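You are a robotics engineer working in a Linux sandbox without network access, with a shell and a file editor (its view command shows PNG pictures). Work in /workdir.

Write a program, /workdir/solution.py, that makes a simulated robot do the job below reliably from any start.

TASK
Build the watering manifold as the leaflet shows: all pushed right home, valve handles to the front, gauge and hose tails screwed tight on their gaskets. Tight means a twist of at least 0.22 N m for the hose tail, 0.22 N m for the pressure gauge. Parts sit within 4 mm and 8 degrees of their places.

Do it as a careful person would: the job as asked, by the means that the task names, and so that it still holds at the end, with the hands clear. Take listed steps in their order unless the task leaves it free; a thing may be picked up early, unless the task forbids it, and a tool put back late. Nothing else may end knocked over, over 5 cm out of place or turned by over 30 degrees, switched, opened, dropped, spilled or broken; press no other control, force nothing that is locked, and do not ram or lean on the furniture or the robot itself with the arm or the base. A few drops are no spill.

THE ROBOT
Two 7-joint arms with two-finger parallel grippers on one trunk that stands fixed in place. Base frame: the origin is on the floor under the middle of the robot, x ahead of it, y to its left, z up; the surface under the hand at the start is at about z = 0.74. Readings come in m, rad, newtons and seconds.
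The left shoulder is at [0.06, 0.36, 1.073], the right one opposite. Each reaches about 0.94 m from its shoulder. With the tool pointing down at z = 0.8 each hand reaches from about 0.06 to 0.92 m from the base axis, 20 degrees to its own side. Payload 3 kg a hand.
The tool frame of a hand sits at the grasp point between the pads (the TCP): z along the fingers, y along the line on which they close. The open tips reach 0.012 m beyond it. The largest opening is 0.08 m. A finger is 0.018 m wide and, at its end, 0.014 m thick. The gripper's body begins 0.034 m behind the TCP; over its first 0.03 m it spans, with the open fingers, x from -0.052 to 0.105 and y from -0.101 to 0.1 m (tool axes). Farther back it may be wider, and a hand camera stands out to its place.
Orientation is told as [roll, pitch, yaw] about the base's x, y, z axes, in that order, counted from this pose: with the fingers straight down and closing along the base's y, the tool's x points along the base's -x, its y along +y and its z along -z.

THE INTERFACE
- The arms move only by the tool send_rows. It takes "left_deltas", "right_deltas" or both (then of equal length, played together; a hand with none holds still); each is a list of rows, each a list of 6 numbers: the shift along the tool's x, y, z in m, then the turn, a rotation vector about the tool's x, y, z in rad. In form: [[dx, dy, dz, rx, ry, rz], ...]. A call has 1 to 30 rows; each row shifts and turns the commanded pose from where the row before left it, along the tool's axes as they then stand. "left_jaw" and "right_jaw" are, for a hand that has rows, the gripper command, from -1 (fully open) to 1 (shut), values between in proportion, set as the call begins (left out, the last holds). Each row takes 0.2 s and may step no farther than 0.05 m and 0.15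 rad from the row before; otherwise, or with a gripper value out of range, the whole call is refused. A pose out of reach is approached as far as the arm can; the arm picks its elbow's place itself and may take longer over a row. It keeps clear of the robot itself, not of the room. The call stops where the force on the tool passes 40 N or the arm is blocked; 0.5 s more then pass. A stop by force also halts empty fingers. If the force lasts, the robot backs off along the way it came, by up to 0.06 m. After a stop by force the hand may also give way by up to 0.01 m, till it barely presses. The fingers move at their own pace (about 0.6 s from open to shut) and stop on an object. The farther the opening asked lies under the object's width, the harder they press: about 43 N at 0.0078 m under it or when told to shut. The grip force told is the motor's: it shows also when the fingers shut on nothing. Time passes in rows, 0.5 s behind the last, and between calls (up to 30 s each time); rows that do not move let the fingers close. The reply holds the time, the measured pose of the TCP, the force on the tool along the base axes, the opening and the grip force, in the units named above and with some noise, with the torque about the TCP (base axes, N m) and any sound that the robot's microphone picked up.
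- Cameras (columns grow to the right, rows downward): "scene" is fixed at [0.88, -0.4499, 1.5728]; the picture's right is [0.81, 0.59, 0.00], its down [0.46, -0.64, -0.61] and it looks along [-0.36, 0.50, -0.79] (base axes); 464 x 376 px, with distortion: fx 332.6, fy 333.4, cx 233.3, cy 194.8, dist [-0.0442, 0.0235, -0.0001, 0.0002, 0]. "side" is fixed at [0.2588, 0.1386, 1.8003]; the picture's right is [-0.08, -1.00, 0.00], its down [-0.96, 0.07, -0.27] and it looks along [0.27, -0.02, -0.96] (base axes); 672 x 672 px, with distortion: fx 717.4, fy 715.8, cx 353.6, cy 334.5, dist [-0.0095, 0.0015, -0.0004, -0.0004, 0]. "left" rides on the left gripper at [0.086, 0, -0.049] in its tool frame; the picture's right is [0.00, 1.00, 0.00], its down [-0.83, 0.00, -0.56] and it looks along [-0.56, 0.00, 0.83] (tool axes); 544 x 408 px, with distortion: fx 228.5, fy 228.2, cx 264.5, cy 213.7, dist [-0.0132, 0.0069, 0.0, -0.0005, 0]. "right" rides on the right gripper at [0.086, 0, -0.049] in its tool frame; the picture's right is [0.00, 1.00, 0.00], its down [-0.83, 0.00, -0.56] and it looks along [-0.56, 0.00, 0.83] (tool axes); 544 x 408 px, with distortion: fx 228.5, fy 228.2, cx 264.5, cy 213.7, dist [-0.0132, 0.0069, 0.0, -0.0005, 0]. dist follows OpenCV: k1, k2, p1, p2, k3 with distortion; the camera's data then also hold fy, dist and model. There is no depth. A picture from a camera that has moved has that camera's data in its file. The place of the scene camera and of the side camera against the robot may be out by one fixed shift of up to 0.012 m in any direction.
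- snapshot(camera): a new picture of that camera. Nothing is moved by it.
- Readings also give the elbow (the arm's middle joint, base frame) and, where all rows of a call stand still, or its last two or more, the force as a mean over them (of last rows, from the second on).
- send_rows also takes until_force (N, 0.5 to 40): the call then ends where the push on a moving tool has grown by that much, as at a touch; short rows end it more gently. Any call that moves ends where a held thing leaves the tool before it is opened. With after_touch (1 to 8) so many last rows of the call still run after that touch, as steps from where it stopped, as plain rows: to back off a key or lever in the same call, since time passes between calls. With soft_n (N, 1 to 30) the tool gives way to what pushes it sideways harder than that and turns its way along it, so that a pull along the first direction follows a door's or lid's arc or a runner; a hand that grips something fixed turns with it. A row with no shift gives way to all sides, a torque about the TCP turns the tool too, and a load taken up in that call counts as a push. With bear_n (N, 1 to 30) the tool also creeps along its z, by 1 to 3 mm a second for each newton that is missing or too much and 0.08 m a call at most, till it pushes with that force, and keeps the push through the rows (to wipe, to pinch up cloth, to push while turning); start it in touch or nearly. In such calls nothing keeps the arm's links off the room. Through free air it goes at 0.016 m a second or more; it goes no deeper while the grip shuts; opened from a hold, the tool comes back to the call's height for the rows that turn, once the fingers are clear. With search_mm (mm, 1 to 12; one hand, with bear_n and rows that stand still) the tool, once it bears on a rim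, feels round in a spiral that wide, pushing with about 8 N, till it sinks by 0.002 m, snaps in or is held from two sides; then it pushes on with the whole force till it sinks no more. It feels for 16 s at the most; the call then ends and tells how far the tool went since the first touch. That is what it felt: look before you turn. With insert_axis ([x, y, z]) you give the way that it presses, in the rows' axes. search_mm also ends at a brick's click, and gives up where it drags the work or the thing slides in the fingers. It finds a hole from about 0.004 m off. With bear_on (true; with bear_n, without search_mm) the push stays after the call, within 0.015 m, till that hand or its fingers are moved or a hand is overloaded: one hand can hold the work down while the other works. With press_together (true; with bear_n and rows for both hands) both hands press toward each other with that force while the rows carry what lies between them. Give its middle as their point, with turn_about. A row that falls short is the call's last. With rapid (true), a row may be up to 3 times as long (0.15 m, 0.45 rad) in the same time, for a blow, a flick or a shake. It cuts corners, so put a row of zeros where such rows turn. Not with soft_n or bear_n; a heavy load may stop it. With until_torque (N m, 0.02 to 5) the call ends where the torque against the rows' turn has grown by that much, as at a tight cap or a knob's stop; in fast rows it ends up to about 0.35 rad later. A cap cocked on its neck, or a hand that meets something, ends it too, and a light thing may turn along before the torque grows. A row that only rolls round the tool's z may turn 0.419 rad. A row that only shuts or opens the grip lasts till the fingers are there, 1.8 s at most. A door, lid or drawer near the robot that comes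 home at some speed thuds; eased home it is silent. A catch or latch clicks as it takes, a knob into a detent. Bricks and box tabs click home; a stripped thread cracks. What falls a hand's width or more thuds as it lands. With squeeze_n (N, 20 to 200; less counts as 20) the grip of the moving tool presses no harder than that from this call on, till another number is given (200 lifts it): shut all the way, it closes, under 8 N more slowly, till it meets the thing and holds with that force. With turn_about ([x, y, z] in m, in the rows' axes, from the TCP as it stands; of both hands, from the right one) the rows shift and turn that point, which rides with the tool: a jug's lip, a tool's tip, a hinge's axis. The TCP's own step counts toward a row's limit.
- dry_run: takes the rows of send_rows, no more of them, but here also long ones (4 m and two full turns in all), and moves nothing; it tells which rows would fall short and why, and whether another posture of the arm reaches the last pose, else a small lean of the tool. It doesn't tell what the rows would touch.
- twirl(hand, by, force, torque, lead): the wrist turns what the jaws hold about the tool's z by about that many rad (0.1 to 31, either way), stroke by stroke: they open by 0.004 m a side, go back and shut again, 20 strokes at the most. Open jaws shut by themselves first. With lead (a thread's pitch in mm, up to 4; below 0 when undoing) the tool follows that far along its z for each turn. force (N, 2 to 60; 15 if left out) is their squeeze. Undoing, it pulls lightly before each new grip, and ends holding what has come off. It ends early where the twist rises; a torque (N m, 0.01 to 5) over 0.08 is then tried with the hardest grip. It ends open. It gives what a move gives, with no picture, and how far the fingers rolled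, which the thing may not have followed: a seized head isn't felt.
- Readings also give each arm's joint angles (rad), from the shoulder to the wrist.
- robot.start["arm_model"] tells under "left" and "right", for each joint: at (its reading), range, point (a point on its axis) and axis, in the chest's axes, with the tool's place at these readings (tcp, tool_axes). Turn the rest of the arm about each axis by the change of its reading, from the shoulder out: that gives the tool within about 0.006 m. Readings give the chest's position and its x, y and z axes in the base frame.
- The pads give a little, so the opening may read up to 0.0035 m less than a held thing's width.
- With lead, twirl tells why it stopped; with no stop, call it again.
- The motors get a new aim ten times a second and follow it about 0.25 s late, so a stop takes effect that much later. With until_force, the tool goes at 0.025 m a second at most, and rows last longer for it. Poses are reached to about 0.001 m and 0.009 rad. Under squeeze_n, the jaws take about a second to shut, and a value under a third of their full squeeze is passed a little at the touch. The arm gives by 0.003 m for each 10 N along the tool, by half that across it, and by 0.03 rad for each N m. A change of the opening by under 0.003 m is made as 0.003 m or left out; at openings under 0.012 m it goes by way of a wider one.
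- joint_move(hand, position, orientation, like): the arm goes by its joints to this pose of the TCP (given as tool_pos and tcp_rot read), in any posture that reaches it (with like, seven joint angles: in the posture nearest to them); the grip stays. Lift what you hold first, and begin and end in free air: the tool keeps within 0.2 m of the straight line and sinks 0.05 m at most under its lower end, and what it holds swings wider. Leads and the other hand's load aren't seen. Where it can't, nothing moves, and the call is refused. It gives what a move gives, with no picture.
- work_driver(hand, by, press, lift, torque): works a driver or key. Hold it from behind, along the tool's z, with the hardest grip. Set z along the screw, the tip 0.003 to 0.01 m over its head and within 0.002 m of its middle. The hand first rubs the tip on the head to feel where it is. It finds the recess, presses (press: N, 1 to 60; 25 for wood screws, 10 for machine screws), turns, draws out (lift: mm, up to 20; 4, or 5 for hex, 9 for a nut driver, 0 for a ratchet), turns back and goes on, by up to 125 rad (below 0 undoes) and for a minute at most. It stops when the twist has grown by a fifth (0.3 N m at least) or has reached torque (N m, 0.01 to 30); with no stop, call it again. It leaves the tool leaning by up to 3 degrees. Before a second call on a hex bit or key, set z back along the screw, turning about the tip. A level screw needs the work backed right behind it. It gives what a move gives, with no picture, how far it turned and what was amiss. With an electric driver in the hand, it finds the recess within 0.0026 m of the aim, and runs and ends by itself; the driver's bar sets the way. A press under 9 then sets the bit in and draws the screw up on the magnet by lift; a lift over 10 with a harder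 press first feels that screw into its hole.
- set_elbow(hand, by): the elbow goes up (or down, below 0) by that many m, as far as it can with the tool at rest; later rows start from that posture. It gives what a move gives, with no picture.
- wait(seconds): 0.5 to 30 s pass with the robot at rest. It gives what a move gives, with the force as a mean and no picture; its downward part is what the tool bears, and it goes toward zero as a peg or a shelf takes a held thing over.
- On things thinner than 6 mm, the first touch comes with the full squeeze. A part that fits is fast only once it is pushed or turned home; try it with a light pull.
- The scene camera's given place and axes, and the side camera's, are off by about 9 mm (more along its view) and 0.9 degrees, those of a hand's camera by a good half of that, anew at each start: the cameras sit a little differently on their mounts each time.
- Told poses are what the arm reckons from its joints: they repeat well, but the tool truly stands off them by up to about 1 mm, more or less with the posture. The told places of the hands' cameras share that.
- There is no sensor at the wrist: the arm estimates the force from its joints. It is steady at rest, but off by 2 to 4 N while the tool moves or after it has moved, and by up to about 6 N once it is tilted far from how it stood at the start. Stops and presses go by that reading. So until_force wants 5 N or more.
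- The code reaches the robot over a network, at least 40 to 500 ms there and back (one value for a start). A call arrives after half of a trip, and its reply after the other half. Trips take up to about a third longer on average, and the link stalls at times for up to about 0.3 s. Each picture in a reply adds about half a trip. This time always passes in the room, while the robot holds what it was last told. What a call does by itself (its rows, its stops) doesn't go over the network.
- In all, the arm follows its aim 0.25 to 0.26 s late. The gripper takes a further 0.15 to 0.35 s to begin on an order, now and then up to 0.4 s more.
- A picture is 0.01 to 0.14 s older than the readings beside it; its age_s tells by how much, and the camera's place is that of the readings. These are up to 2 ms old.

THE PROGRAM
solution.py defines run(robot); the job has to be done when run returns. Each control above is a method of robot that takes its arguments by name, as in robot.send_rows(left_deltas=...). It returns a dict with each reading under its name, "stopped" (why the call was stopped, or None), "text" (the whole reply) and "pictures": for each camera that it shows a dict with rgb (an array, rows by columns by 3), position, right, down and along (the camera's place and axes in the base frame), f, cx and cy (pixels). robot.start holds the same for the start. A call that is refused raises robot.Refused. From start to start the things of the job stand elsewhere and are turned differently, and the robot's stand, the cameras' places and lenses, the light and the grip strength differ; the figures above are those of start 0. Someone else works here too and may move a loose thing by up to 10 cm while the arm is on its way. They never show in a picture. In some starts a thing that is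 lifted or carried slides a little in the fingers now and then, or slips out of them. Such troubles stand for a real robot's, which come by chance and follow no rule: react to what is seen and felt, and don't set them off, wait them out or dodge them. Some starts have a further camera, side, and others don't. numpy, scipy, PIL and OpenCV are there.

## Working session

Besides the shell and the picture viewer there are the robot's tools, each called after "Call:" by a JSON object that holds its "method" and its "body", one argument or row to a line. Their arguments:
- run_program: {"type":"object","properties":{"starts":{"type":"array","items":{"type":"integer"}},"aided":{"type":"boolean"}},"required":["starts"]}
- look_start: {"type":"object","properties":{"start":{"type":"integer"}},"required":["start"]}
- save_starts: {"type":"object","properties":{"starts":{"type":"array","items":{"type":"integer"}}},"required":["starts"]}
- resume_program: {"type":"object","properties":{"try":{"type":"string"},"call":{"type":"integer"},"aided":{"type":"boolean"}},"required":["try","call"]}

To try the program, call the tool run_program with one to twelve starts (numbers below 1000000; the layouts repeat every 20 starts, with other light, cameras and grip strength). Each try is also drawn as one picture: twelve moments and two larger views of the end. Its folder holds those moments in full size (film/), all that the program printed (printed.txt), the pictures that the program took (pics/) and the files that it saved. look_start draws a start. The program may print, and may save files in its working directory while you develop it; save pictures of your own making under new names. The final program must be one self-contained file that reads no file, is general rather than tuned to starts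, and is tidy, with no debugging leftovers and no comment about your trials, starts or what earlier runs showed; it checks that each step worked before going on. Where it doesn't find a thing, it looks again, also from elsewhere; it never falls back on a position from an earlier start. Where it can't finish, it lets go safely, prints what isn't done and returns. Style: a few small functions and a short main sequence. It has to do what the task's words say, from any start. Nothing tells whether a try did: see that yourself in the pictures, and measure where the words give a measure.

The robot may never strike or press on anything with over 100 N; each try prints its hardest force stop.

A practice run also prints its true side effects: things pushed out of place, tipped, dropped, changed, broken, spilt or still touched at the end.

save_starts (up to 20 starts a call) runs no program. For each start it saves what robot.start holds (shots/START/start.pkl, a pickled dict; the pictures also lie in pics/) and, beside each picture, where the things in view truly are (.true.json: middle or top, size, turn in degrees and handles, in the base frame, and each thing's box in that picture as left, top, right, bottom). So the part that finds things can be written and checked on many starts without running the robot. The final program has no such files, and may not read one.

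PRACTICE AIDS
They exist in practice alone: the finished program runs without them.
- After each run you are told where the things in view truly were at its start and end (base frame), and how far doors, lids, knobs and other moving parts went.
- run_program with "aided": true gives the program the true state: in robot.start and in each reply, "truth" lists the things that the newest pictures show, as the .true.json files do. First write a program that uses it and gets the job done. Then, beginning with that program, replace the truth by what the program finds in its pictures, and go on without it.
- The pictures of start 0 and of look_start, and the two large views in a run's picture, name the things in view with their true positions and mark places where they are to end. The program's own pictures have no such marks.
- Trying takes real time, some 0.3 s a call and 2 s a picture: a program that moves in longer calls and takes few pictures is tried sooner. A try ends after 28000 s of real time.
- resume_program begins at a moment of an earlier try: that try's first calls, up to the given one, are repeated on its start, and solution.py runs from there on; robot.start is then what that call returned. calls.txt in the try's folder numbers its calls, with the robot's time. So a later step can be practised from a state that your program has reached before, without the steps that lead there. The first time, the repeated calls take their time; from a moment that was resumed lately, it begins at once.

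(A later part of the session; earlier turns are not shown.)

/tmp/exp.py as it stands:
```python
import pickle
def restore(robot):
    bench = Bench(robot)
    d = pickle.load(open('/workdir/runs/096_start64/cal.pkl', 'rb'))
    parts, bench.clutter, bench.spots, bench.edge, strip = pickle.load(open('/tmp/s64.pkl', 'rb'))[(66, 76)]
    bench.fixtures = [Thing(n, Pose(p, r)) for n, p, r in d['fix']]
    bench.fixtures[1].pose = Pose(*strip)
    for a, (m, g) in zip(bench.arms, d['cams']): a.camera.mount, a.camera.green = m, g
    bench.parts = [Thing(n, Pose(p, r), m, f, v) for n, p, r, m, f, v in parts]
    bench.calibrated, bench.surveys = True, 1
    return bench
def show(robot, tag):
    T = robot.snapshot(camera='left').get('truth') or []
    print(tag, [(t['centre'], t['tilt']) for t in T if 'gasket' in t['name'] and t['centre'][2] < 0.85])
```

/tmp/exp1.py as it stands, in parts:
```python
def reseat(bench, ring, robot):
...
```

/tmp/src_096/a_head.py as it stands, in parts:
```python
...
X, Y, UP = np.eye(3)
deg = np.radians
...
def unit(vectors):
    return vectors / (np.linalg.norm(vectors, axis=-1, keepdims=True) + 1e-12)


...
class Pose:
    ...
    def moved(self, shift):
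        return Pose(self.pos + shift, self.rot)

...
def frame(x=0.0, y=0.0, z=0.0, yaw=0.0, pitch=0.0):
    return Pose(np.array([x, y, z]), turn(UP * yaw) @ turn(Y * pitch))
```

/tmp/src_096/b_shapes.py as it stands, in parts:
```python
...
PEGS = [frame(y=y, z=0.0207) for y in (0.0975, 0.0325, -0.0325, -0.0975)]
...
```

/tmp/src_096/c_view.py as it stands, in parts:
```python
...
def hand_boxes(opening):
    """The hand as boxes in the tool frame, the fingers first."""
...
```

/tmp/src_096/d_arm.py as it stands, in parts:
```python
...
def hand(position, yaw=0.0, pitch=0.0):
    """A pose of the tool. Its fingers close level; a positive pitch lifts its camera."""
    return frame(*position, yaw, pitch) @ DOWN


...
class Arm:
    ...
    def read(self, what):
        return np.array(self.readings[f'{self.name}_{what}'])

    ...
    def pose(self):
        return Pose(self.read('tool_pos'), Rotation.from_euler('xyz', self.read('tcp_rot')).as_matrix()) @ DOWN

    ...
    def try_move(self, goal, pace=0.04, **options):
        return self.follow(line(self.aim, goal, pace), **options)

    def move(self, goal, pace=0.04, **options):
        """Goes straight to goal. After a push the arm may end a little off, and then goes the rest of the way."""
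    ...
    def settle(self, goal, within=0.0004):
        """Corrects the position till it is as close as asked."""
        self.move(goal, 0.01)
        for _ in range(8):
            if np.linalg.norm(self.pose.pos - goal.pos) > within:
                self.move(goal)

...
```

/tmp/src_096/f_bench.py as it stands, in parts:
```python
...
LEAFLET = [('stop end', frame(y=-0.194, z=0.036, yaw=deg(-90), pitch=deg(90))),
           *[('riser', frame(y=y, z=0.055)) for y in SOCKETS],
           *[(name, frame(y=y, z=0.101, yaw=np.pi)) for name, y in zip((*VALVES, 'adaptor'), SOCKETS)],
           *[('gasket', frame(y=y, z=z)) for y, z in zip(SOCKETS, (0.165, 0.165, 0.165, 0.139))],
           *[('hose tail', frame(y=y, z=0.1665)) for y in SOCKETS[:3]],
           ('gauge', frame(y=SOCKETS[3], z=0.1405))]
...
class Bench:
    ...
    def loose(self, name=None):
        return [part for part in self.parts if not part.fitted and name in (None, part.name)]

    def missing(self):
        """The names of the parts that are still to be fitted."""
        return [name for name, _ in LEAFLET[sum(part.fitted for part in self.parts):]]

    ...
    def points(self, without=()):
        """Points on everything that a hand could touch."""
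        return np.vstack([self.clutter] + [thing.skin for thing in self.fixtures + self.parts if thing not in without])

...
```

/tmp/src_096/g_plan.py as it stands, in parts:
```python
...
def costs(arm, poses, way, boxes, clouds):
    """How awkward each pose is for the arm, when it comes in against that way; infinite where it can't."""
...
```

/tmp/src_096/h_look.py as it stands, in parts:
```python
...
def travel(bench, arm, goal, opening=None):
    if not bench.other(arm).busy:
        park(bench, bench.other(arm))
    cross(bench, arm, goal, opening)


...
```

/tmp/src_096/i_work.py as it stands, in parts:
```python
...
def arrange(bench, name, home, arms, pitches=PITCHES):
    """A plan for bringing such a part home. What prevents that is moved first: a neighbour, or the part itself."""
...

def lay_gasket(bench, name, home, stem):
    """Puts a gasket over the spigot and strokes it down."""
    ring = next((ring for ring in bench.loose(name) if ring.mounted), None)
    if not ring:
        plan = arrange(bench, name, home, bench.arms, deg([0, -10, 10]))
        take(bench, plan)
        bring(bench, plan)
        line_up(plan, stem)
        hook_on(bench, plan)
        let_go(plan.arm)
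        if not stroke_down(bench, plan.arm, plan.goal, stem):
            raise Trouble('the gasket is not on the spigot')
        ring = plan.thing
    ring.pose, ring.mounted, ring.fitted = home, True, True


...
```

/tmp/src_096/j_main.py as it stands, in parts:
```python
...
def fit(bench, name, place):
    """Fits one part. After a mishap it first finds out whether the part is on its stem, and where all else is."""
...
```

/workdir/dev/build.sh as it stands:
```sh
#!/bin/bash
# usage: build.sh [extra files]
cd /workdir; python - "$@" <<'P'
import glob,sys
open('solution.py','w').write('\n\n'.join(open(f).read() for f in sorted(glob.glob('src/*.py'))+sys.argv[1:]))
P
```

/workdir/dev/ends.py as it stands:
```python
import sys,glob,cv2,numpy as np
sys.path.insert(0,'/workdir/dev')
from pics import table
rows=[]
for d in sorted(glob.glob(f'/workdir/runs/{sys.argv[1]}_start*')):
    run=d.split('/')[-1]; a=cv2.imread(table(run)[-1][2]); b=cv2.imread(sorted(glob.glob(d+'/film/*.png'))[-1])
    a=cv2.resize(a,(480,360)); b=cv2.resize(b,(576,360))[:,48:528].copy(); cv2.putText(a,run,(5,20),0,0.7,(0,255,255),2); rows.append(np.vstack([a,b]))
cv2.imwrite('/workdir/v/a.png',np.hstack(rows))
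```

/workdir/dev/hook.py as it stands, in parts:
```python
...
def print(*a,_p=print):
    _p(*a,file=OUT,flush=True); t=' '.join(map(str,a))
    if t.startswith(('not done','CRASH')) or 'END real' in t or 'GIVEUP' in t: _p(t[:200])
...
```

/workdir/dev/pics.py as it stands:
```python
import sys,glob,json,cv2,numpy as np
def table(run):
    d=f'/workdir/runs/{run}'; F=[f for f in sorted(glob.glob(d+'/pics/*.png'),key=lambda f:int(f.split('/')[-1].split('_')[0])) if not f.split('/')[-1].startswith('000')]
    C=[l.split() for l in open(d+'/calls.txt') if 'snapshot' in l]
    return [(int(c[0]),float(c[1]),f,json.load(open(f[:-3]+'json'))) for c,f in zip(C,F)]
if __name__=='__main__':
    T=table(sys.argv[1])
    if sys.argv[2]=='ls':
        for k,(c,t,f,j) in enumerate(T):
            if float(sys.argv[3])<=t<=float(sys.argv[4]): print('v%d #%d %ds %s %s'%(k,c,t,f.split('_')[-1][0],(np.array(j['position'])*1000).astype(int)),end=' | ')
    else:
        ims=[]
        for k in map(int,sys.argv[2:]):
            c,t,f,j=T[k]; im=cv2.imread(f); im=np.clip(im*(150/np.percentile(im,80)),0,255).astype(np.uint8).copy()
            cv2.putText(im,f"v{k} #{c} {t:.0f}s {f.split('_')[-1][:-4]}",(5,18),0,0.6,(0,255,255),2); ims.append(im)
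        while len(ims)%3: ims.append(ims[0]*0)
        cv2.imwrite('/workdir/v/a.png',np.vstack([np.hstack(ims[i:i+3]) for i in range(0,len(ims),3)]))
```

```bash
cd /workdir; python - <<'P'
s=open('src/i_work.py').read()
new='''def reseat(bench, ring):
    """If the gasket hangs askew on a peg, draws it back with one fingertip set inside it."""
    strip, arm = bench.fixtures[1].pose, bench.arms[int(ring.pose.pos[1] < 0)]
    peg = min((strip @ peg.pos for peg in PEGS), key=lambda peg: np.linalg.norm(peg - ring.pose.pos))
    off = (ring.pose.pos - peg) * [1, 1, 0]
    side = strip.rot[:, 1] * np.sign(off @ strip.rot[:, 1])
    centred = hand(peg - side * 0.016 + UP * 0.003, strip.yaw, deg(-8)) @ frame(z=-0.012)
    start, end = centred.moved(off + unit(off) * 0.002), centred.moved(-unit(off) * 0.0045)
    cost = costs(arm, [start.moved(UP * 0.004), end.moved(UP * 0.004)], UP, hand_boxes(0.018), [bench.points([ring])])
    if 0.002 < np.linalg.norm(off) < 0.02 and np.isfinite(cost).all():
        travel(bench, arm, start.moved(UP * 0.05), 0.018)
        arm.settle(start.moved(UP * 0.013))
        arm.try_move(start, 0.002, until_force=6)
        arm.try_move(end, 0.001, until_force=6)
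        arm.move(centred.moved(UP * 0.014), 0.002)
        arm.move(centred.moved(UP * 0.05))


def lay_gasket('''
s=s.replace('def lay_gasket(',new,1)
s=s.replace('''        plan = arrange(bench, name, home, bench.arms, deg([0, -10, 10]))
''','''        try:
            plan = arrange(bench, name, home, bench.arms, deg([0, -10, 10]))
        except Trouble:
            for ring in bench.loose(name):
                reseat(bench, ring)
            raise
''',1)
open('src/i_work.py','w').write(s)
P
cat > /tmp/exp2.py <<'P'
def run(robot):
    bench = restore(robot)
    show(robot, 'begin')
    for ring in bench.loose('gasket'):
        print(ring.pose.pos, ring.pose.tilt)
        reseat(bench, ring)
        show(robot, 'after')
P
dev/build.sh /tmp/exp.py /tmp/exp2.py; sed -n 1,400p src/d_arm.py | grep -n "def " 
```

```text
8:def hand(position, yaw=0.0, pitch=0.0):
13:def rotation_between(first, second):
17:def apart(first, second):
21:def line(start, goal, pace=0.04):
31:    def __init__(self, model, chest):
37:    def forward(self, angles):
47:    def solve(self, poses):
70:    def __init__(self, robot, name, readings):
78:    def read(self, what):
82:    def pose(self):
85:    def ask(self, control, **arguments):
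91:    def call(self, control, **arguments):
97:    def rows(self, poses):
101:    def follow(self, poses, opening=None, **options):
121:    def try_move(self, goal, pace=0.04, **options):
124:    def move(self, goal, pace=0.04, **options):
133:    def settle(self, goal, within=0.0004):
140:    def jaws(self, opening, **options):
144:    def shut(self):
152:    def route(self, goal):
163:    def swing(self, path, posture, opening=None):
179:    def reaches(self, path):
183:    def look(self):
```

Call:
{"method": "resume_program", "body": {
  "try": "096_start64",
  "call": 383,
  "aided": true
}}

```text
start 64: the program ran to its end; ended at 720 s after 24 calls; force stops 0; side effects: none; picture: runs/100_start64/film.png
truly, at the start (base frame, m): white riser middle [0.624, 0.365, 0.775], turned 35.0 degrees; red outlet valve middle [0.714, 0.268, 0.778], turned 163.0 degrees; black gasket middle [0.52, 0.236, 0.761], turned -88.0 degrees; white riser middle [0.755, 0.092, 0.775], turned -179.0 degrees; blue outlet valve middle [0.692, 0.377, 0.778], turned 166.0 degrees; black gasket middle [0.523, 0.171, 0.761], turned -88.0 degrees; white riser middle [0.393, 0.142, 0.775], turned -83.0 degrees; yellow outlet valve middle [0.417, 0.23, 0.778], turned -86.0 degrees; black gasket middle [0.525, 0.106, 0.761], turned -88.0 degrees; white riser middle [0.46, 0.317, 0.775], turned 35.0 degrees; threaded adaptor middle [0.356, 0.065, 0.765], turned -55.0 degrees; black gasket middle [0.528, 0.041, 0.761], turned -88.0 degrees; grey stop end middle [0.729, 0.031, 0.754], turned 69.0 degrees; hose tail middle [0.449, 0.064, 0.761], turned -100.0 degrees; hose tail middle [0.517, -0.079, 0.754], turned 7.0 degrees; hose tail middle [0.365, -0.111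, 0.754], turned -162.0 degrees
truly, at the end (base frame, m): white riser middle [0.618, 0.242, 0.83], turned 3.0 degrees; red outlet valve middle [0.607, 0.243, 0.879], turned -90.0 degrees; black gasket middle [0.618, 0.147, 0.905], turned -135.0 degrees; white riser middle [0.618, -0.043, 0.83], turned 165.0 degrees; blue outlet valve middle [0.607, 0.148, 0.879], turned -91.0 degrees; black gasket middle [0.521, 0.173, 0.761], turned -77.0 degrees; white riser middle [0.618, 0.052, 0.83], turned -113.0 degrees; yellow outlet valve middle [0.607, 0.053, 0.879], turned -91.0 degrees; black gasket middle [0.618, 0.242, 0.905], turned -136.0 degrees; white riser middle [0.618, 0.147, 0.83], turned 19.0 degrees; threaded adaptor middle [0.618, -0.043, 0.866], turned -55.0 degrees; black gasket middle [0.525, 0.039, 0.761], turned -88.0 degrees; grey stop end middle [0.618, -0.108, 0.776], turned 180.0 degrees; hose tail middle [0.449, 0.064, 0.761], turned -100.0 degrees; hose tail middle [0.517, -0.079, 0.754], turned 7.0 degrees; hose tail middle [0.365, -0.111, 0.754], turned -162.0 degrees
begin [([0.527, 0.181, 0.76], 35), ([0.529, 0.048, 0.761], 20)]
[0.52887586 0.04788738 0.76170393] 0.2597790358708257
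after [([0.527, 0.179, 0.759], 35), ([0.527, 0.041, 0.761], 0)]
[0.52747001 0.18079568 0.75965111] 2.5524954721603583
after [([0.521, 0.173, 0.761], 12), ([0.525, 0.039, 0.761], 0)]
```

```bash
cd /workdir; cat > /tmp/exp3.py <<'P'
def run(robot):
    bench = restore(robot)
    print(bench.missing())
    show(robot, 'begin')
    try:
        for name, place in LEAFLET[11:13]:
            fit(bench, name, place)
            show(robot, 'fitted')
    except Trouble:
        print('not done', bench.missing())
P
dev/build.sh /tmp/exp.py /tmp/exp3.py
```

```text
(no output)
```

Call:
{"method": "resume_program", "body": {
  "try": "096_start64",
  "call": 383,
  "aided": true
}}

```text
start 64: the program ran to its end; ended at 1234 s after 291 calls; force stops 0; side effects: none; picture: runs/101_start64/film.png
truly, at the start (base frame, m): white riser middle [0.624, 0.365, 0.775], turned 35.0 degrees; red outlet valve middle [0.714, 0.268, 0.778], turned 163.0 degrees; black gasket middle [0.52, 0.236, 0.761], turned -88.0 degrees; white riser middle [0.755, 0.092, 0.775], turned -179.0 degrees; blue outlet valve middle [0.692, 0.377, 0.778], turned 166.0 degrees; black gasket middle [0.523, 0.171, 0.761], turned -88.0 degrees; white riser middle [0.393, 0.142, 0.775], turned -83.0 degrees; yellow outlet valve middle [0.417, 0.23, 0.778], turned -86.0 degrees; black gasket middle [0.525, 0.106, 0.761], turned -88.0 degrees; white riser middle [0.46, 0.317, 0.775], turned 35.0 degrees; threaded adaptor middle [0.356, 0.065, 0.765], turned -55.0 degrees; black gasket middle [0.528, 0.041, 0.761], turned -88.0 degrees; grey stop end middle [0.729, 0.031, 0.754], turned 69.0 degrees; hose tail middle [0.449, 0.064, 0.761], turned -100.0 degrees; hose tail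 middle [0.517, -0.079, 0.754], turned 7.0 degrees; hose tail middle [0.365, -0.111, 0.754], turned -162.0 degrees
truly, at the end (base frame, m): white riser middle [0.618, 0.242, 0.83], turned 3.0 degrees; red outlet valve middle [0.607, 0.243, 0.879], turned -90.0 degrees; black gasket middle [0.618, 0.147, 0.905], turned -135.0 degrees; white riser middle [0.618, -0.043, 0.83], turned 165.0 degrees; blue outlet valve middle [0.607, 0.148, 0.879], turned -91.0 degrees; black gasket middle [0.618, 0.052, 0.905], turned -135.0 degrees; white riser middle [0.618, 0.052, 0.83], turned -113.0 degrees; yellow outlet valve middle [0.607, 0.053, 0.879], turned -91.0 degrees; black gasket middle [0.618, 0.242, 0.905], turned -136.0 degrees; white riser middle [0.618, 0.147, 0.83], turned 19.0 degrees; threaded adaptor middle [0.618, -0.043, 0.866], turned -56.0 degrees; black gasket middle [0.619, -0.043, 0.879], turned -86.0 degrees; grey stop end middle [0.618, -0.108, 0.776], turned 180.0 degrees; hose tail middle [0.574, -0.223, 0.761], turned -103.0 degrees; hose tail middle [0.517, -0.079, 0.754], turned 7.0 degrees; hose tail middle [0.365, -0.111, 0.754], turned -162.0 degrees
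['gasket', 'gasket', 'hose tail', 'hose tail', 'hose tail', 'gauge']
begin [([0.527, 0.181, 0.76], 35), ([0.529, 0.048, 0.761], 20)]
fitting the gasket: nothing can be shifted to make room
fitted [([0.527, 0.042, 0.761], 0)]
fitting the gasket: the gasket is no longer held as it was taken
fitting the gasket: nothing can be shifted to make room
fitted []
```

View /workdir/runs/101_start64/film.png

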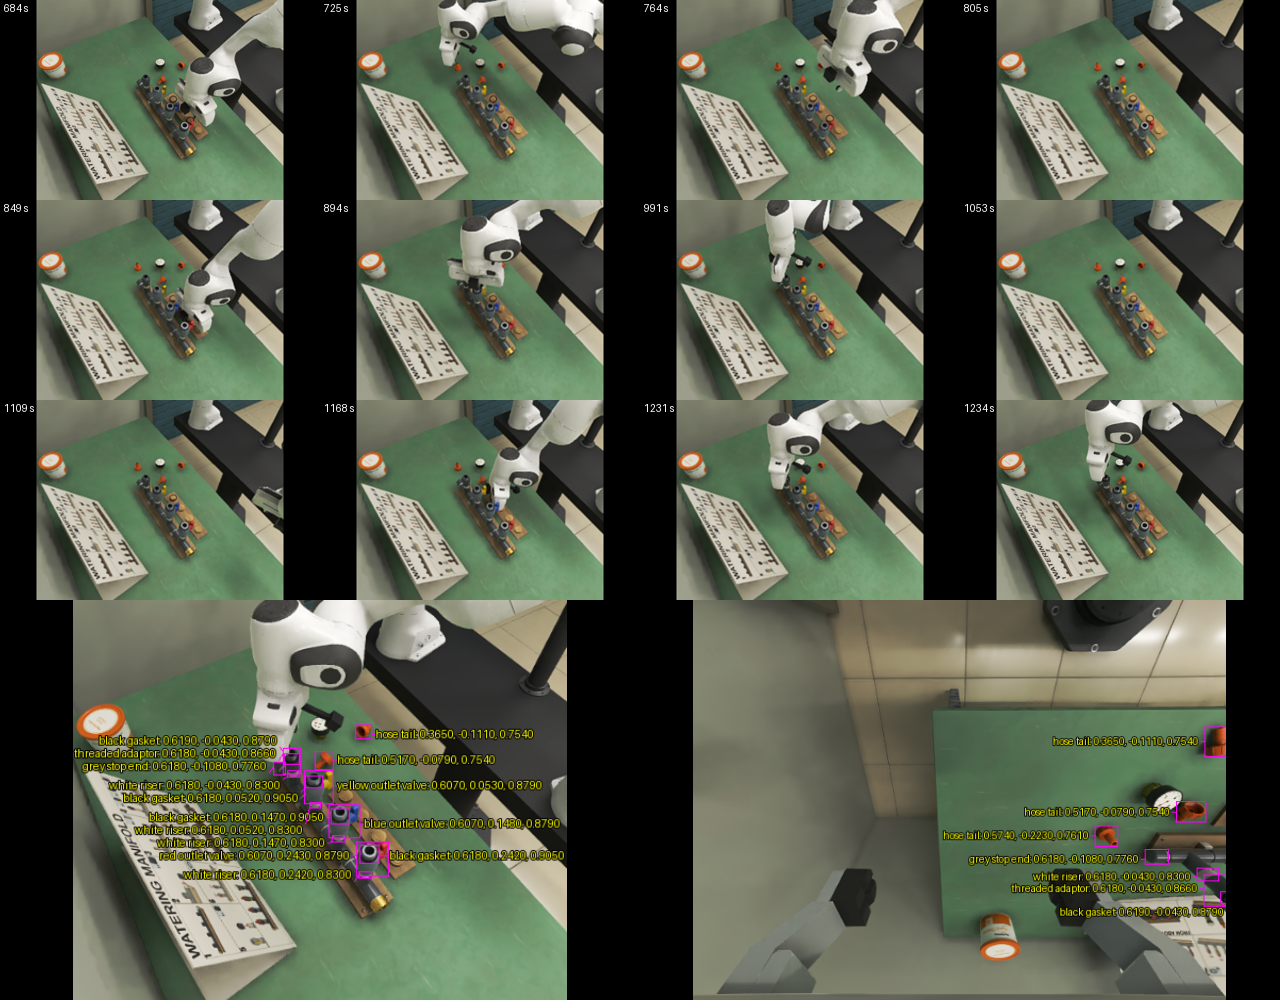

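```bash
cd /workdir; wc -l runs/101_start64/calls.txt; tail -n 291 runs/101_start64/calls.txt | cut -c1-150 | awk 'NR%3==0' | head -110
```

```text
674 runs/101_start64/calls.txt
386 695.7 s send_rows
389 698.3 s send_rows
392 703.2 s snapshot
395 710.7 s send_rows
398 715.1 s send_rows
401 727.9 s send_rows
404 732.9 s send_rows
407 739.4 s send_rows
410 743.5 s send_rows
413 748.3 s send_rows
416 755.6 s send_rows
419 760.6 s send_rows
422 764.9 s send_rows
425 768.2 s snapshot
428 772.7 s send_rows
431 775.6 s send_rows
434 782.2 s send_rows
437 788.6 s send_rows
440 792.5 s snapshot
443 798.7 s send_rows
446 805.1 s send_rows
449 808.0 s snapshot
452 815.2 s send_rows
455 818.9 s snapshot
458 841.9 s send_rows
461 846.1 s send_rows
464 849.8 s send_rows
467 853.5 s wait
470 858.4 s send_rows
473 863.0 s send_rows
476 866.6 s snapshot
479 870.3 s send_rows
482 873.3 s send_rows
485 876.2 s send_rows
488 882.2 s send_rows
491 886.5 s send_rows
494 893.1 s send_rows
497 896.0 s send_rows
500 901.7 s send_rows
503 908.1 s send_rows
506 913.5 s send_rows
509 919.0 s send_rows
512 922.0 s send_rows
515 926.9 s send_rows
518 931.0 s send_rows
521 934.9 s wait
524 939.4 s send_rows
527 943.8 s send_rows
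530 947.5 s send_rows
533 952.5 s send_rows
536 957.9 s send_rows
539 962.4 s send_rows
542 972.6 s send_rows
545 976.3 s send_rows
548 979.2 s send_rows
551 982.2 s send_rows
554 987.7 s send_rows
557 995.7 s send_rows
560 1000.4 s send_rows
563 1004.3 s snapshot
566 1010.7 s send_rows
569 1017.5 s send_rows
572 1020.4 s snapshot
575 1027.5 s send_rows
578 1031.2 s snapshot
581 1059.6 s send_rows
584 1064.3 s send_rows
587 1071.7 s send_rows
590 1076.6 s send_rows
593 1081.3 s send_rows
596 1091.2 s snapshot
599 1098.3 s send_rows
602 1106.9 s send_rows
605 1111.3 s send_rows
608 1115.2 s snapshot
611 1121.4 s send_rows
614 1127.4 s send_rows
617 1130.3 s snapshot
620 1137.5 s send_rows
623 1140.4 s snapshot
626 1162.8 s send_rows
629 1167.0 s send_rows
632 1170.0 s send_rows
635 1173.9 s send_rows
638 1177.8 s wait
641 1183.0 s send_rows
644 1187.1 s send_rows
647 1189.9 s snapshot
650 1195.2 s send_rows
653 1200.8 s send_rows
656 1207.5 s send_rows
659 1213.0 s send_rows
662 1219.3 s send_rows
665 1222.3 s send_rows
668 1225.2 s send_rows
671 1230.6 s send_rows
674 1234.2 s snapshot
```

```bash
cd /workdir; dev/build.sh; diff /tmp/solution_096.py solution.py; awk 'length>120' solution.py | wc -l; python -m py_compile solution.py && python -c "import solution" ; grep -n "truth\|pickle\|open(" solution.py; cp solution.py /tmp/solution_102.py; rm -rf /tmp/src_102; cp -r src /tmp/src_102
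```

```text
1460a1461,1478
> def reseat(bench, ring):
>     """If the gasket hangs askew on a peg, draws it back with one fingertip set inside it."""
>     strip, arm = bench.fixtures[1].pose, bench.arms[int(ring.pose.pos[1] < 0)]
>     peg = min((strip @ peg.pos for peg in PEGS), key=lambda peg: np.linalg.norm(peg - ring.pose.pos))
>     off = (ring.pose.pos - peg) * [1, 1, 0]
>     side = strip.rot[:, 1] * np.sign(off @ strip.rot[:, 1])
>     centred = hand(peg - side * 0.016 + UP * 0.003, strip.yaw, deg(-8)) @ frame(z=-0.012)
>     start, end = centred.moved(off + unit(off) * 0.002), centred.moved(-unit(off) * 0.0045)
>     cost = costs(arm, [start.moved(UP * 0.004), end.moved(UP * 0.004)], UP, hand_boxes(0.018), [bench.points([ring])])
>     if 0.002 < np.linalg.norm(off) < 0.02 and np.isfinite(cost).all():
>         travel(bench, arm, start.moved(UP * 0.05), 0.018)
>         arm.settle(start.moved(UP * 0.013))
>         arm.try_move(start, 0.002, until_force=6)
>         arm.try_move(end, 0.001, until_force=6)
>         arm.move(centred.moved(UP * 0.014), 0.002)
>         arm.move(centred.moved(UP * 0.05))
> 
> 
1465c1483,1488
<         plan = arrange(bench, name, home, bench.arms, deg([0, -10, 10]))
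---
>         try:
>             plan = arrange(bench, name, home, bench.arms, deg([0, -10, 10]))
>         except Trouble:
>             for ring in bench.loose(name):
>                 reseat(bench, ring)
>             raise
0
```

Call:
{"method": "run_program", "body": {
  "starts": [66,67,68,69]
}}

```text
start 66: the program ran to its end; ended at 2185 s after 881 calls; force stops 0; side effects: none; picture: runs/102_start66/film.png
truly, at the start (base frame, m): white riser middle [0.393, 0.191, 0.775], turned -115.0 degrees; red outlet valve middle [0.727, 0.195, 0.778], turned -70.0 degrees; black gasket middle [0.501, 0.041, 0.761], turned -84.0 degrees; white riser middle [0.642, 0.251, 0.775], turned 84.0 degrees; blue outlet valve middle [0.477, 0.322, 0.778], turned -113.0 degrees; black gasket middle [0.508, -0.024, 0.761], turned -84.0 degrees; white riser middle [0.464, 0.249, 0.775], turned -106.0 degrees; yellow outlet valve middle [0.569, 0.246, 0.778], turned -94.0 degrees; black gasket middle [0.515, -0.088, 0.761], turned -84.0 degrees; white riser middle [0.705, -0.016, 0.775], turned -32.0 degrees; threaded adaptor middle [0.667, -0.275, 0.765], turned -155.0 degrees; black gasket middle [0.522, -0.153, 0.761], turned -84.0 degrees; grey stop end middle [0.765, -0.209, 0.754], turned -76.0 degrees; hose tail middle [0.372, -0.01, 0.761], turned -110.0 degrees; hose tail middle [0.387, -0.127, 0.754], turned -117.0 degrees; hose tail middle [0.453, -0.262, 0.761], turned -64.0 degrees
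truly, at the end (base frame, m): white riser middle [0.618, 0.047, 0.83], turned -151.0 degrees; red outlet valve middle [0.607, 0.142, 0.879], turned -90.0 degrees; black gasket middle [0.617, 0.142, 0.905], turned -99.0 degrees; white riser middle [0.618, -0.143, 0.83], turned 13.0 degrees; blue outlet valve middle [0.607, 0.047, 0.879], turned -90.0 degrees; black gasket middle [0.618, -0.048, 0.905], turned -106.0 degrees; white riser middle [0.618, -0.048, 0.83], turned -136.0 degrees; yellow outlet valve middle [0.607, -0.048, 0.879], turned -91.0 degrees; black gasket middle [0.617, -0.143, 0.879], turned -57.0 degrees; white riser middle [0.618, 0.142, 0.83], turned -15.0 degrees; threaded adaptor middle [0.618, -0.142, 0.866], turned -107.0 degrees; black gasket middle [0.618, 0.047, 0.905], turned -107.0 degrees; grey stop end middle [0.618, -0.209, 0.776], turned -180.0 degrees; hose tail middle [0.618, 0.142, 0.928], turned -140.0 degrees; hose tail middle [0.618, -0.048, 0.928], turned 61.0 degrees; hose tail middle [0.618, 0.047, 0.928], turned -65.0 degrees
fitting the blue valve: the yellow valve is not where it was
fitting the blue valve: the left hand did not get there: it fell short

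start 67: the program ran to its end; ended at 1794 s after 764 calls; force stops 0; side effects: none; picture: runs/102_start67/film.png
truly, at the start (base frame, m): white riser middle [0.566, 0.416, 0.775], turned 162.0 degrees; red outlet valve middle [0.694, 0.272, 0.778], turned -115.0 degrees; black gasket middle [0.466, 0.057, 0.761], turned -91.0 degrees; white riser middle [0.627, -0.05, 0.775], turned 130.0 degrees; blue outlet valve middle [0.404, 0.348, 0.778], turned 175.0 degrees; black gasket middle [0.465, -0.008, 0.761], turned -91.0 degrees; white riser middle [0.32, -0.287, 0.775], turned 3.0 degrees; yellow outlet valve middle [0.442, 0.15, 0.778], turned 49.0 degrees; black gasket middle [0.464, -0.073, 0.761], turned -91.0 degrees; white riser middle [0.391, -0.105, 0.775], turned 99.0 degrees; threaded adaptor middle [0.544, -0.367, 0.765], turned -50.0 degrees; black gasket middle [0.462, -0.138, 0.761], turned -91.0 degrees; grey stop end middle [0.696, 0.044, 0.754], turned -178.0 degrees; hose tail middle [0.39, -0.039, 0.761], turned -105.0 degrees; hose tail middle [0.31, -0.068, 0.754], turned -144.0 degrees; hose tail middle [0.396, -0.153, 0.761], turned -90.0 degrees
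truly, at the end (base frame, m): white riser middle [0.568, 0.047, 0.83], turned 120.0 degrees; red outlet valve middle [0.557, 0.142, 0.879], turned -91.0 degrees; black gasket middle [0.569, -0.048, 0.905], turned -147.0 degrees; white riser middle [0.568, 0.142, 0.83], turned 150.0 degrees; blue outlet valve middle [0.557, 0.047, 0.879], turned -91.0 degrees; black gasket middle [0.568, -0.142, 0.879], turned -82.0 degrees; white riser middle [0.568, -0.142, 0.83], turned 14.0 degrees; yellow outlet valve middle [0.558, -0.048, 0.879], turned -91.0 degrees; black gasket middle [0.567, 0.047, 0.905], turned -103.0 degrees; white riser middle [0.568, -0.048, 0.83], turned 120.0 degrees; threaded adaptor middle [0.568, -0.142, 0.866], turned -16.0 degrees; black gasket middle [0.568, 0.143, 0.905], turned -72.0 degrees; grey stop end middle [0.568, -0.209, 0.776], turned -180.0 degrees; hose tail middle [0.568, 0.142, 0.928], turned -75.0 degrees; hose tail middle [0.568, -0.048, 0.928], turned 59.0 degrees; hose tail middle [0.568, 0.047, 0.928], turned -105.0 degrees

start 68: the program ran to its end; ended at 1894 s after 775 calls; force stops 0; side effects: none; picture: runs/102_start68/film.png
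truly, at the start (base frame, m): white riser middle [0.395, 0.488, 0.775], turned 111.0 degrees; red outlet valve middle [0.581, 0.393, 0.778], turned -91.0 degrees; black gasket middle [0.394, 0.26, 0.761], turned -86.0 degrees; white riser middle [0.27, 0.3, 0.775], turned 148.0 degrees; blue outlet valve middle [0.576, 0.477, 0.778], turned -126.0 degrees; black gasket middle [0.399, 0.196, 0.761], turned -86.0 degrees; white riser middle [0.583, 0.053, 0.775], turned 68.0 degrees; yellow outlet valve middle [0.385, 0.386, 0.778], turned -112.0 degrees; black gasket middle [0.404, 0.131, 0.761], turned -86.0 degrees; white riser middle [0.615, 0.206, 0.775], turned 164.0 degrees; threaded adaptor middle [0.426, -0.014, 0.765], turned -126.0 degrees; black gasket middle [0.409, 0.066, 0.761], turned -86.0 degrees; grey stop end middle [0.36, -0.141, 0.754], turned -18.0 degrees; hose tail middle [0.27, 0.156, 0.761], turned -77.0 degrees; hose tail middle [0.322, 0.045, 0.754], turned 81.0 degrees; hose tail middle [0.298, -0.043, 0.754], turned -73.0 degrees
truly, at the end (base frame, m): white riser middle [0.518, 0.008, 0.83], turned 44.0 degrees; red outlet valve middle [0.507, 0.293, 0.879], turned -91.0 degrees; black gasket middle [0.518, 0.008, 0.879], turned -62.0 degrees; white riser middle [0.518, 0.103, 0.83], turned 135.0 degrees; blue outlet valve middle [0.507, 0.198, 0.879], turned -90.0 degrees; black gasket middle [0.517, 0.102, 0.905], turned -82.0 degrees; white riser middle [0.518, 0.293, 0.83], turned 89.0 degrees; yellow outlet valve middle [0.507, 0.103, 0.879], turned -91.0 degrees; black gasket middle [0.518, 0.198, 0.905], turned -81.0 degrees; white riser middle [0.518, 0.197, 0.83], turned 164.0 degrees; threaded adaptor middle [0.518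, 0.008, 0.866], turned -114.0 degrees; black gasket middle [0.517, 0.293, 0.905], turned -107.0 degrees; grey stop end middle [0.518, -0.062, 0.776], turned -91.0 degrees; hose tail middle [0.518, 0.293, 0.928], turned -108.0 degrees; hose tail middle [0.518, 0.198, 0.928], turned 151.0 degrees; hose tail middle [0.518, 0.103, 0.928], turned 103.0 degrees
fitting the hose tail: the hose tail is not where it was

start 69: the program ran to its end; ended at 1723 s after 746 calls; force stops 0; side effects: none; picture: runs/102_start69/film.png
truly, at the start (base frame, m): white riser middle [0.414, 0.254, 0.775], turned 121.0 degrees; red outlet valve middle [0.769, 0.279, 0.778], turned -11.0 degrees; black gasket middle [0.55, 0.134, 0.761], turned -86.0 degrees; white riser middle [0.807, 0.143, 0.775], turned -34.0 degrees; blue outlet valve middle [0.658, 0.263, 0.778], turned -79.0 degrees; black gasket middle [0.555, 0.07, 0.761], turned -86.0 degrees; white riser middle [0.483, -0.121, 0.775], turned 133.0 degrees; yellow outlet valve middle [0.553, 0.228, 0.778], turned -75.0 degrees; black gasket middle [0.56, 0.005, 0.761], turned -86.0 degrees; white riser middle [0.756, 0.069, 0.775], turned 116.0 degrees; threaded adaptor middle [0.521, -0.218, 0.765], turned -87.0 degrees; black gasket middle [0.565, -0.06, 0.761], turned -86.0 degrees; grey stop end middle [0.754, -0.097, 0.754], turned -64.0 degrees; hose tail middle [0.572, -0.152, 0.761], turned -129.0 degrees; hose tail middle [0.418, -0.068, 0.761], turned -90.0 degrees; hose tail middle [0.535, -0.294, 0.761], turned -127.0 degrees
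truly, at the end (base frame, m): white riser middle [0.668, -0.048, 0.83], turned 89.0 degrees; red outlet valve middle [0.657, 0.142, 0.879], turned -91.0 degrees; black gasket middle [0.668, 0.142, 0.905], turned -104.0 degrees; white riser middle [0.668, -0.143, 0.83], turned -45.0 degrees; blue outlet valve middle [0.657, 0.047, 0.879], turned -91.0 degrees; black gasket middle [0.668, -0.142, 0.879], turned -89.0 degrees; white riser middle [0.668, 0.047, 0.83], turned 135.0 degrees; yellow outlet valve middle [0.657, -0.048, 0.879], turned -91.0 degrees; black gasket middle [0.668, -0.047, 0.905], turned -105.0 degrees; white riser middle [0.668, 0.142, 0.83], turned 135.0 degrees; threaded adaptor middle [0.668, -0.142, 0.866], turned -59.0 degrees; black gasket middle [0.667, 0.047, 0.905], turned -111.0 degrees; grey stop end middle [0.668, -0.209, 0.776], turned 0.0 degrees; hose tail middle [0.668, -0.048, 0.928], turned -101.0 degrees; hose tail middle [0.668, 0.142, 0.928], turned -135.0 degrees; hose tail middle [0.668, 0.047, 0.928], turned -84.0 degrees
fitting the hose tail: the part has slipped out of the left hand
```

```bash
cd /workdir; python dev/ends.py 102; ls runs/102_start68 | head -20; cat runs/102_start68/printed.txt; head -70 runs/102_start68/calls.txt | cut -c1-200
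```

```text
calls.txt
film
film.png
pics
printed.txt
solution.py
fitting the hose tail: the hose tail is not where it was
1 4.3 s send_rows
2 5.8 s send_rows
3 6.0 s snapshot
4 8.2 s send_rows
5 8.4 s snapshot
6 11.6 s send_rows
7 11.8 s snapshot
8 15.2 s send_rows
9 15.4 s snapshot
10 17.8 s send_rows
11 18.0 s snapshot
12 21.6 s send_rows
13 24.1 s send_rows
14 24.3 s snapshot
15 26.5 s send_rows
16 26.7 s snapshot
17 29.9 s send_rows
18 30.1 s snapshot
19 33.5 s send_rows
20 33.7 s snapshot
21 36.7 s send_rows
22 36.9 s snapshot
23 43.7 s send_rows
24 43.9 s snapshot
25 46.3 s send_rows
26 46.5 s snapshot
27 48.7 s send_rows
28 48.9 s snapshot
29 52.3 s send_rows
30 52.5 s snapshot
31 55.7 s send_rows
32 55.9 s snapshot
33 64.3 s send_rows
34 68.0 s send_rows
35 68.2 s snapshot
36 71.0 s send_rows
37 71.2 s snapshot
38 73.3 s send_rows
39 73.5 s snapshot
40 76.9 s send_rows
41 77.1 s snapshot
42 80.3 s send_rows
43 80.5 s snapshot
44 111.4 s send_rows
45 111.6 s snapshot
46 112.8 s send_rows
47 115.4 s send_rows
48 117.2 s send_rows
49 117.4 s snapshot
50 119.3 s send_rows
51 120.5 s send_rows
52 122.8 s send_rows
53 123.7 s send_rows
54 125.6 s send_rows
55 126.9 s send_rows
56 128.8 s send_rows
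57 130.6 s send_rows
58 137.3 s send_rows
59 138.4 s send_rows
60 142.9 s send_rows
61 143.8 s send_rows
62 144.0 s snapshot
63 145.1 s send_rows
64 147.8 s send_rows
65 149.6 s send_rows
66 149.8 s snapshot
67 151.7 s send_rows
68 153.4 s send_rows
69 158.9 s send_rows
70 160.4 s send_rows
```

View /workdir/v/a.png

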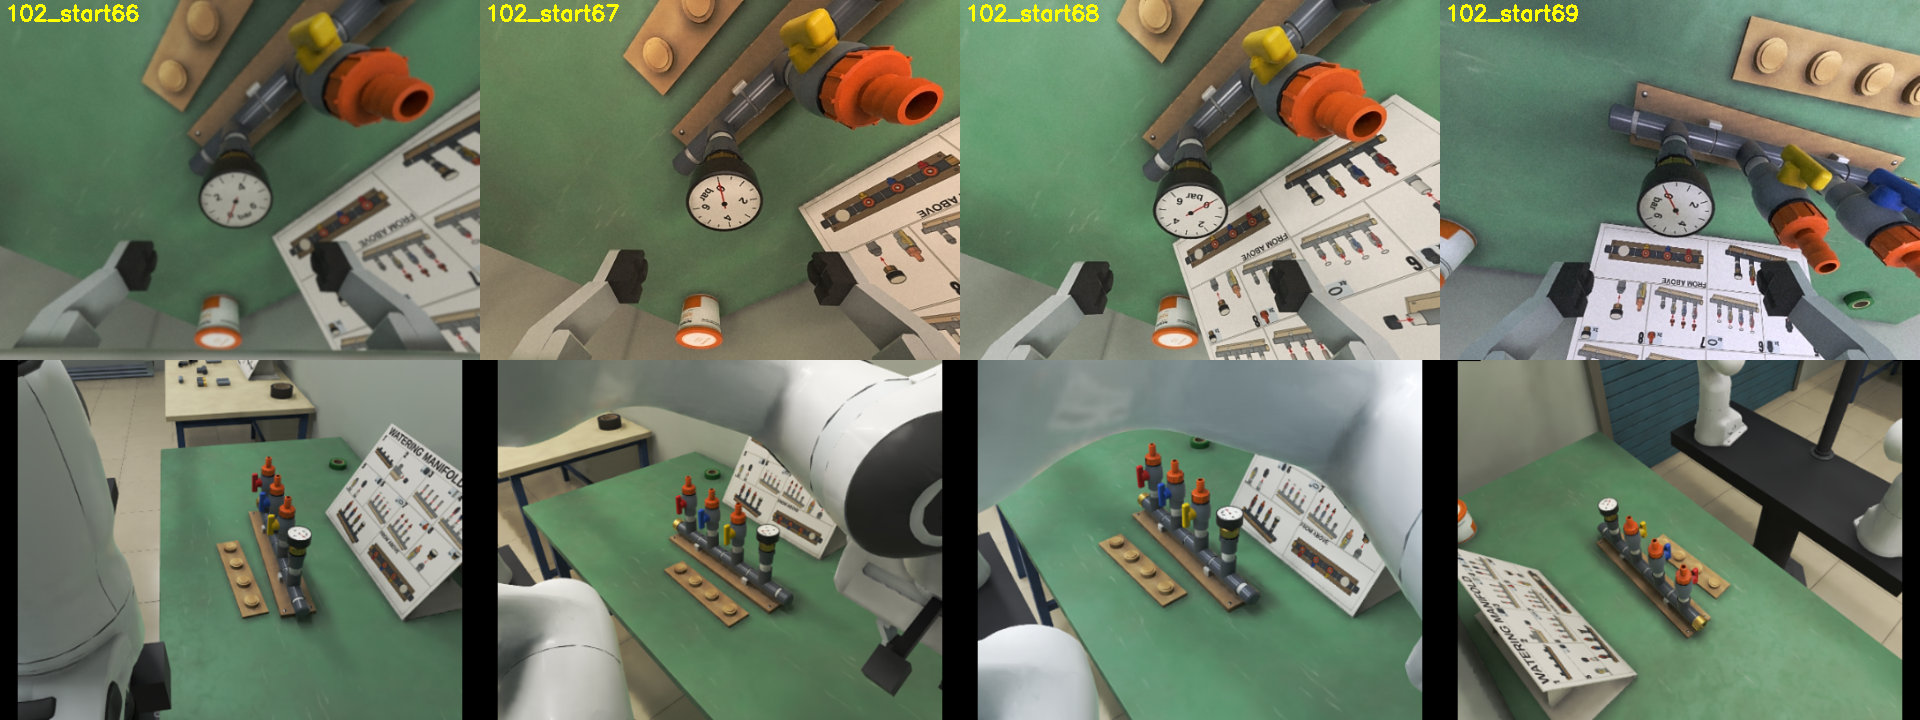

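```bash
cd /workdir; sed -n 66,190p src/d_arm.py; cat > /tmp/exp4.py <<'P'
def run(robot):
    print(robot.start['text'][:1500])
    print([t for t in robot.snapshot(camera='right').get('truth') or [] if 'stop' in t['name']])
P
dev/build.sh /tmp/exp4.py; ls runs/102_start68/pics | sed -n 18,30p
```

```text
class Arm:
    """One arm with its gripper and camera. The arms share one dict of the newest readings."""

    def __init__(self, robot, name, readings):
        self.robot, self.name, self.readings = robot, name, readings
        self.side, self.camera = (1 if name == 'left' else -1), Camera()
        chest = Pose(np.array(readings['chest position']), np.transpose(readings['chest axes']))
        self.linkage = Linkage(readings['arm_model'][name], chest)
        self.aim, self.load = self.pose, None  # the commanded pose, and the plan for the thing that is carried
        self.busy = False  # it holds a stem for the other arm

    def read(self, what):
        return np.array(self.readings[f'{self.name}_{what}'])

    @property
    def pose(self):
        return Pose(self.read('tool_pos'), Rotation.from_euler('xyz', self.read('tcp_rot')).as_matrix()) @ DOWN

    def ask(self, control, **arguments):
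        try:
            return getattr(self.robot, control)(**arguments)
        except self.robot.Refused as refusal:
            raise Trouble(f'{control} was refused: {refusal}') from refusal

    def call(self, control, **arguments):
        """Uses a control that leaves the tool at a pose of its own; returns why it stopped, if it did."""
        self.readings.update(self.ask(control, **arguments))
        self.aim = self.pose
        return self.readings['stopped'] or ''

    def rows(self, poses):
        steps = [a.inverse() @ b for a, b in zip([self.aim] + poses, poses)]
        return [np.r_[step.pos, Rotation.from_matrix(step.rot).as_rotvec()].tolist() for step in steps]

    def follow(self, poses, opening=None, **options):
        """Plays one row for each pose, and goes on if a held thing has only slid. Tells whether the tool got there."""
        if opening is not None:
            options[f'{self.name}_jaw'] = float(np.clip(1 - 2 * opening / OPEN, -1, 1))
        slides = 0
        while poses:
            part, poses = poses[:30], poses[30:]
            stopped = self.call('send_rows', **{f'{self.name}_deltas': self.rows(part)}, **options)
            if self.load and self.read('width') < 0.008:
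                self.load = None
                raise Trouble(f'the part has slipped out of the {self.name} hand')
            if 'left the tool' in stopped and slides < 5:
                poses, slides = part[np.argmin([apart(self.aim, pose) for pose in part]):] + poses, slides + 1
                continue
            shift, twist = self.aim.pos - part[-1].pos, rotation_between(part[-1].rot, self.aim.rot)
            if stopped or np.linalg.norm(shift) > 0.004 or np.linalg.norm(twist) > 0.04:
                return False
            self.aim = Pose(part[-1].pos + shift / 2, turn(twist / 2) @ part[-1].rot)
        return True

    def try_move(self, goal, pace=0.04, **options):
        return self.follow(line(self.aim, goal, pace), **options)

    def move(self, goal, pace=0.04, **options):
        """Goes straight to goal. After a push the arm may end a little off, and then goes the rest of the way."""
        for _ in range(2):
            if self.try_move(goal, pace, **options):
                return
            if self.readings['stopped']:
                break
        raise Trouble(f'the {self.name} hand did not get there: {self.readings["stopped"] or "it fell short"}')

    def settle(self, goal, within=0.0004):
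        """Corrects the position till it is as close as asked."""
        self.move(goal, 0.01)
        for _ in range(8):
            if np.linalg.norm(self.pose.pos - goal.pos) > within:
                self.move(goal)

    def jaws(self, opening, **options):
        self.follow([self.aim], opening, **options)
        return float(self.read('width'))

    def shut(self):
        """Closes the fingers till they press. A stop by force halts them too soon."""
        for _ in range(3):
            width = self.jaws(0)
            if self.read('grip_force') > 10 and not self.readings['stopped']:
                break
        return width

    def route(self, goal):
        """A path to goal that the joints can follow, and the posture, elbow up, in which it ends."""
        (posture,), _ = self.linkage.solve([goal])
        positions, rots, _, _ = self.linkage.forward(np.linspace(self.read('joint angles'), posture, 200))
        ends = self.aim.pos[2], goal.pos[2]
        positions[:, 2] = min(ends) if self.load else np.linspace(*ends, 200)
        turns = np.linalg.norm(rotation_between(rots[:-1], rots[1:]), axis=1)
        rows = np.cumsum(np.maximum(np.linalg.norm(np.diff(positions, axis=0), axis=1) / 0.035, turns / 0.11))
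        inner = [Pose(positions[k], rots[k]) for k in np.searchsorted(rows, np.arange(1, rows[-1]))]
        return [self.aim, *inner, goal], posture

    def swing(self, path, posture, opening=None):
        """Follows a route through free air; where the arm gets tangled, it ends the way by its joints."""
        arrived = self.follow([pose for leg in zip([self.aim] + path[1:], path[1:]) for pose in line(*leg)], opening)
        if arrived and (self.load or np.abs(self.read('joint angles') - posture).max() < 0.9):
            return
        if self.readings['stopped']:
            raise Trouble(f'the {self.name} hand was stopped on its way: {self.readings["stopped"]}')
        goal = path[-1]
        self.try_move(self.aim.raised(HIGH))
        with suppress(Trouble):
            self.call('joint_move', hand=self.name, position=goal.raised(HIGH).pos.tolist(), like=posture.tolist(),
                      orientation=Rotation.from_matrix(goal.rot @ DOWN.rot).as_euler('xyz').tolist())
        if self.aim.pos[2] > goal.pos[2] and np.linalg.norm((self.aim.pos - goal.pos)[:2]) > 0.01:
            self.move(goal.raised(self.aim.pos[2]))
        self.move(goal)

    def reaches(self, path):
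        """Asks the robot whether the tool can go straight from pose to pose."""
        return 'short' not in self.ask('dry_run', **{f'{self.name}_deltas': self.rows(path)})['text']

    def look(self):
        picture = self.ask('snapshot', camera=self.name)['pictures'][self.name]
        return View(picture, self.camera, self.pose, float(self.read('width')))
014_left.png
018_right.json
018_right.png
020_right.json
020_right.png
023_right.json
023_right.png
025_right.json
025_right.png
028_right.json
028_right.png
031_right.json
031_right.png
```

Call:
{"method": "resume_program", "body": {
  "try": "102_start68",
  "call": 60,
  "aided": true
}}

```text
start 68: the program ran to its end; ended at 143 s after 1 calls; force stops 0; side effects: none; picture: runs/103_start68/film.png
truly, at the start (base frame, m): white riser middle [0.395, 0.488, 0.775], turned 111.0 degrees; red outlet valve middle [0.581, 0.393, 0.778], turned -91.0 degrees; black gasket middle [0.394, 0.26, 0.761], turned -86.0 degrees; white riser middle [0.27, 0.3, 0.775], turned 148.0 degrees; blue outlet valve middle [0.576, 0.477, 0.778], turned -126.0 degrees; black gasket middle [0.399, 0.196, 0.761], turned -86.0 degrees; white riser middle [0.583, 0.053, 0.775], turned 68.0 degrees; yellow outlet valve middle [0.385, 0.386, 0.778], turned -112.0 degrees; black gasket middle [0.404, 0.131, 0.761], turned -86.0 degrees; white riser middle [0.615, 0.206, 0.775], turned 164.0 degrees; threaded adaptor middle [0.426, -0.014, 0.765], turned -126.0 degrees; black gasket middle [0.409, 0.066, 0.761], turned -86.0 degrees; grey stop end middle [0.36, -0.141, 0.754], turned -18.0 degrees; hose tail middle [0.27, 0.156, 0.761], turned -77.0 degrees; hose tail middle [0.322, 0.045, 0.754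], turned 81.0 degrees; hose tail middle [0.298, -0.043, 0.754], turned -73.0 degrees
truly, at the end (base frame, m): white riser middle [0.395, 0.488, 0.775], turned 111.0 degrees; red outlet valve middle [0.581, 0.393, 0.778], turned -91.0 degrees; black gasket middle [0.394, 0.26, 0.761], turned -86.0 degrees; white riser middle [0.27, 0.3, 0.775], turned 148.0 degrees; blue outlet valve middle [0.576, 0.477, 0.778], turned -126.0 degrees; black gasket middle [0.399, 0.196, 0.761], turned -86.0 degrees; white riser middle [0.583, 0.053, 0.775], turned 68.0 degrees; yellow outlet valve middle [0.385, 0.386, 0.778], turned -112.0 degrees; black gasket middle [0.404, 0.131, 0.761], turned -86.0 degrees; white riser middle [0.615, 0.206, 0.775], turned 164.0 degrees; threaded adaptor middle [0.426, -0.014, 0.765], turned -126.0 degrees; black gasket middle [0.409, 0.066, 0.761], turned -86.0 degrees; grey stop end middle [0.36, -0.141, 0.754], turned -18.0 degrees; hose tail middle [0.27, 0.156, 0.761], turned -77.0 degrees; hose tail middle [0.322, 0.045, 0.754], turned 81.0 degrees; hose tail middle [0.298, -0.043, 0.754], turned -73.0 degrees
t: 142.9
left_tool_pos: [0.3287, 0.5598, 1.0804]
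left_tcp_rot: [0.0, 0.002, 0.0]
left_wrist_force: [-0.3, 0.2, 2.4]
left_torque: [0.02, -0.07, -0.03]
left_width: 0.0646
left_grip_force: 0.0
left_joint angles: [-0.351, -0.712, -0.26, 2.677, -0.185, 1.168, -0.476]
left_elbow: [-0.084, 0.3299, 1.364]
right_tool_pos: [0.3586, -0.1411, 0.8451]
right_tcp_rot: [-0.002, 0.958, -0.522]
right_wrist_force: [0.0, -1.7, 0.0]
right_torque: [-0.06, -0.01, -0.07]
right_width: 0.0481
right_grip_force: 0.0
right_joint angles: [0.161, 0.323, 0.168, 2.4, 0.658, 1.236, 0.367]
right_elbow: [0.2329, -0.3182, 1.3469]
right joints allow a turn about the tool's z of: [1.745, -5.236]
chest position: [0.0003, 0.0, 1.073]
chest axes: [[1.0, 0.0, 0.0], [0.0, 1.0, 0.0], [0.0, 0.0, 1.0]]
[{'name': 'grey stop end', 'centre': [0.36, -0.141, 0.754], 'size': [0.032, 0.032, 0.028], 'yaw': -18.0, 'tilt': 0, 'foot_top_z': [0.74, 0.767]}]
```

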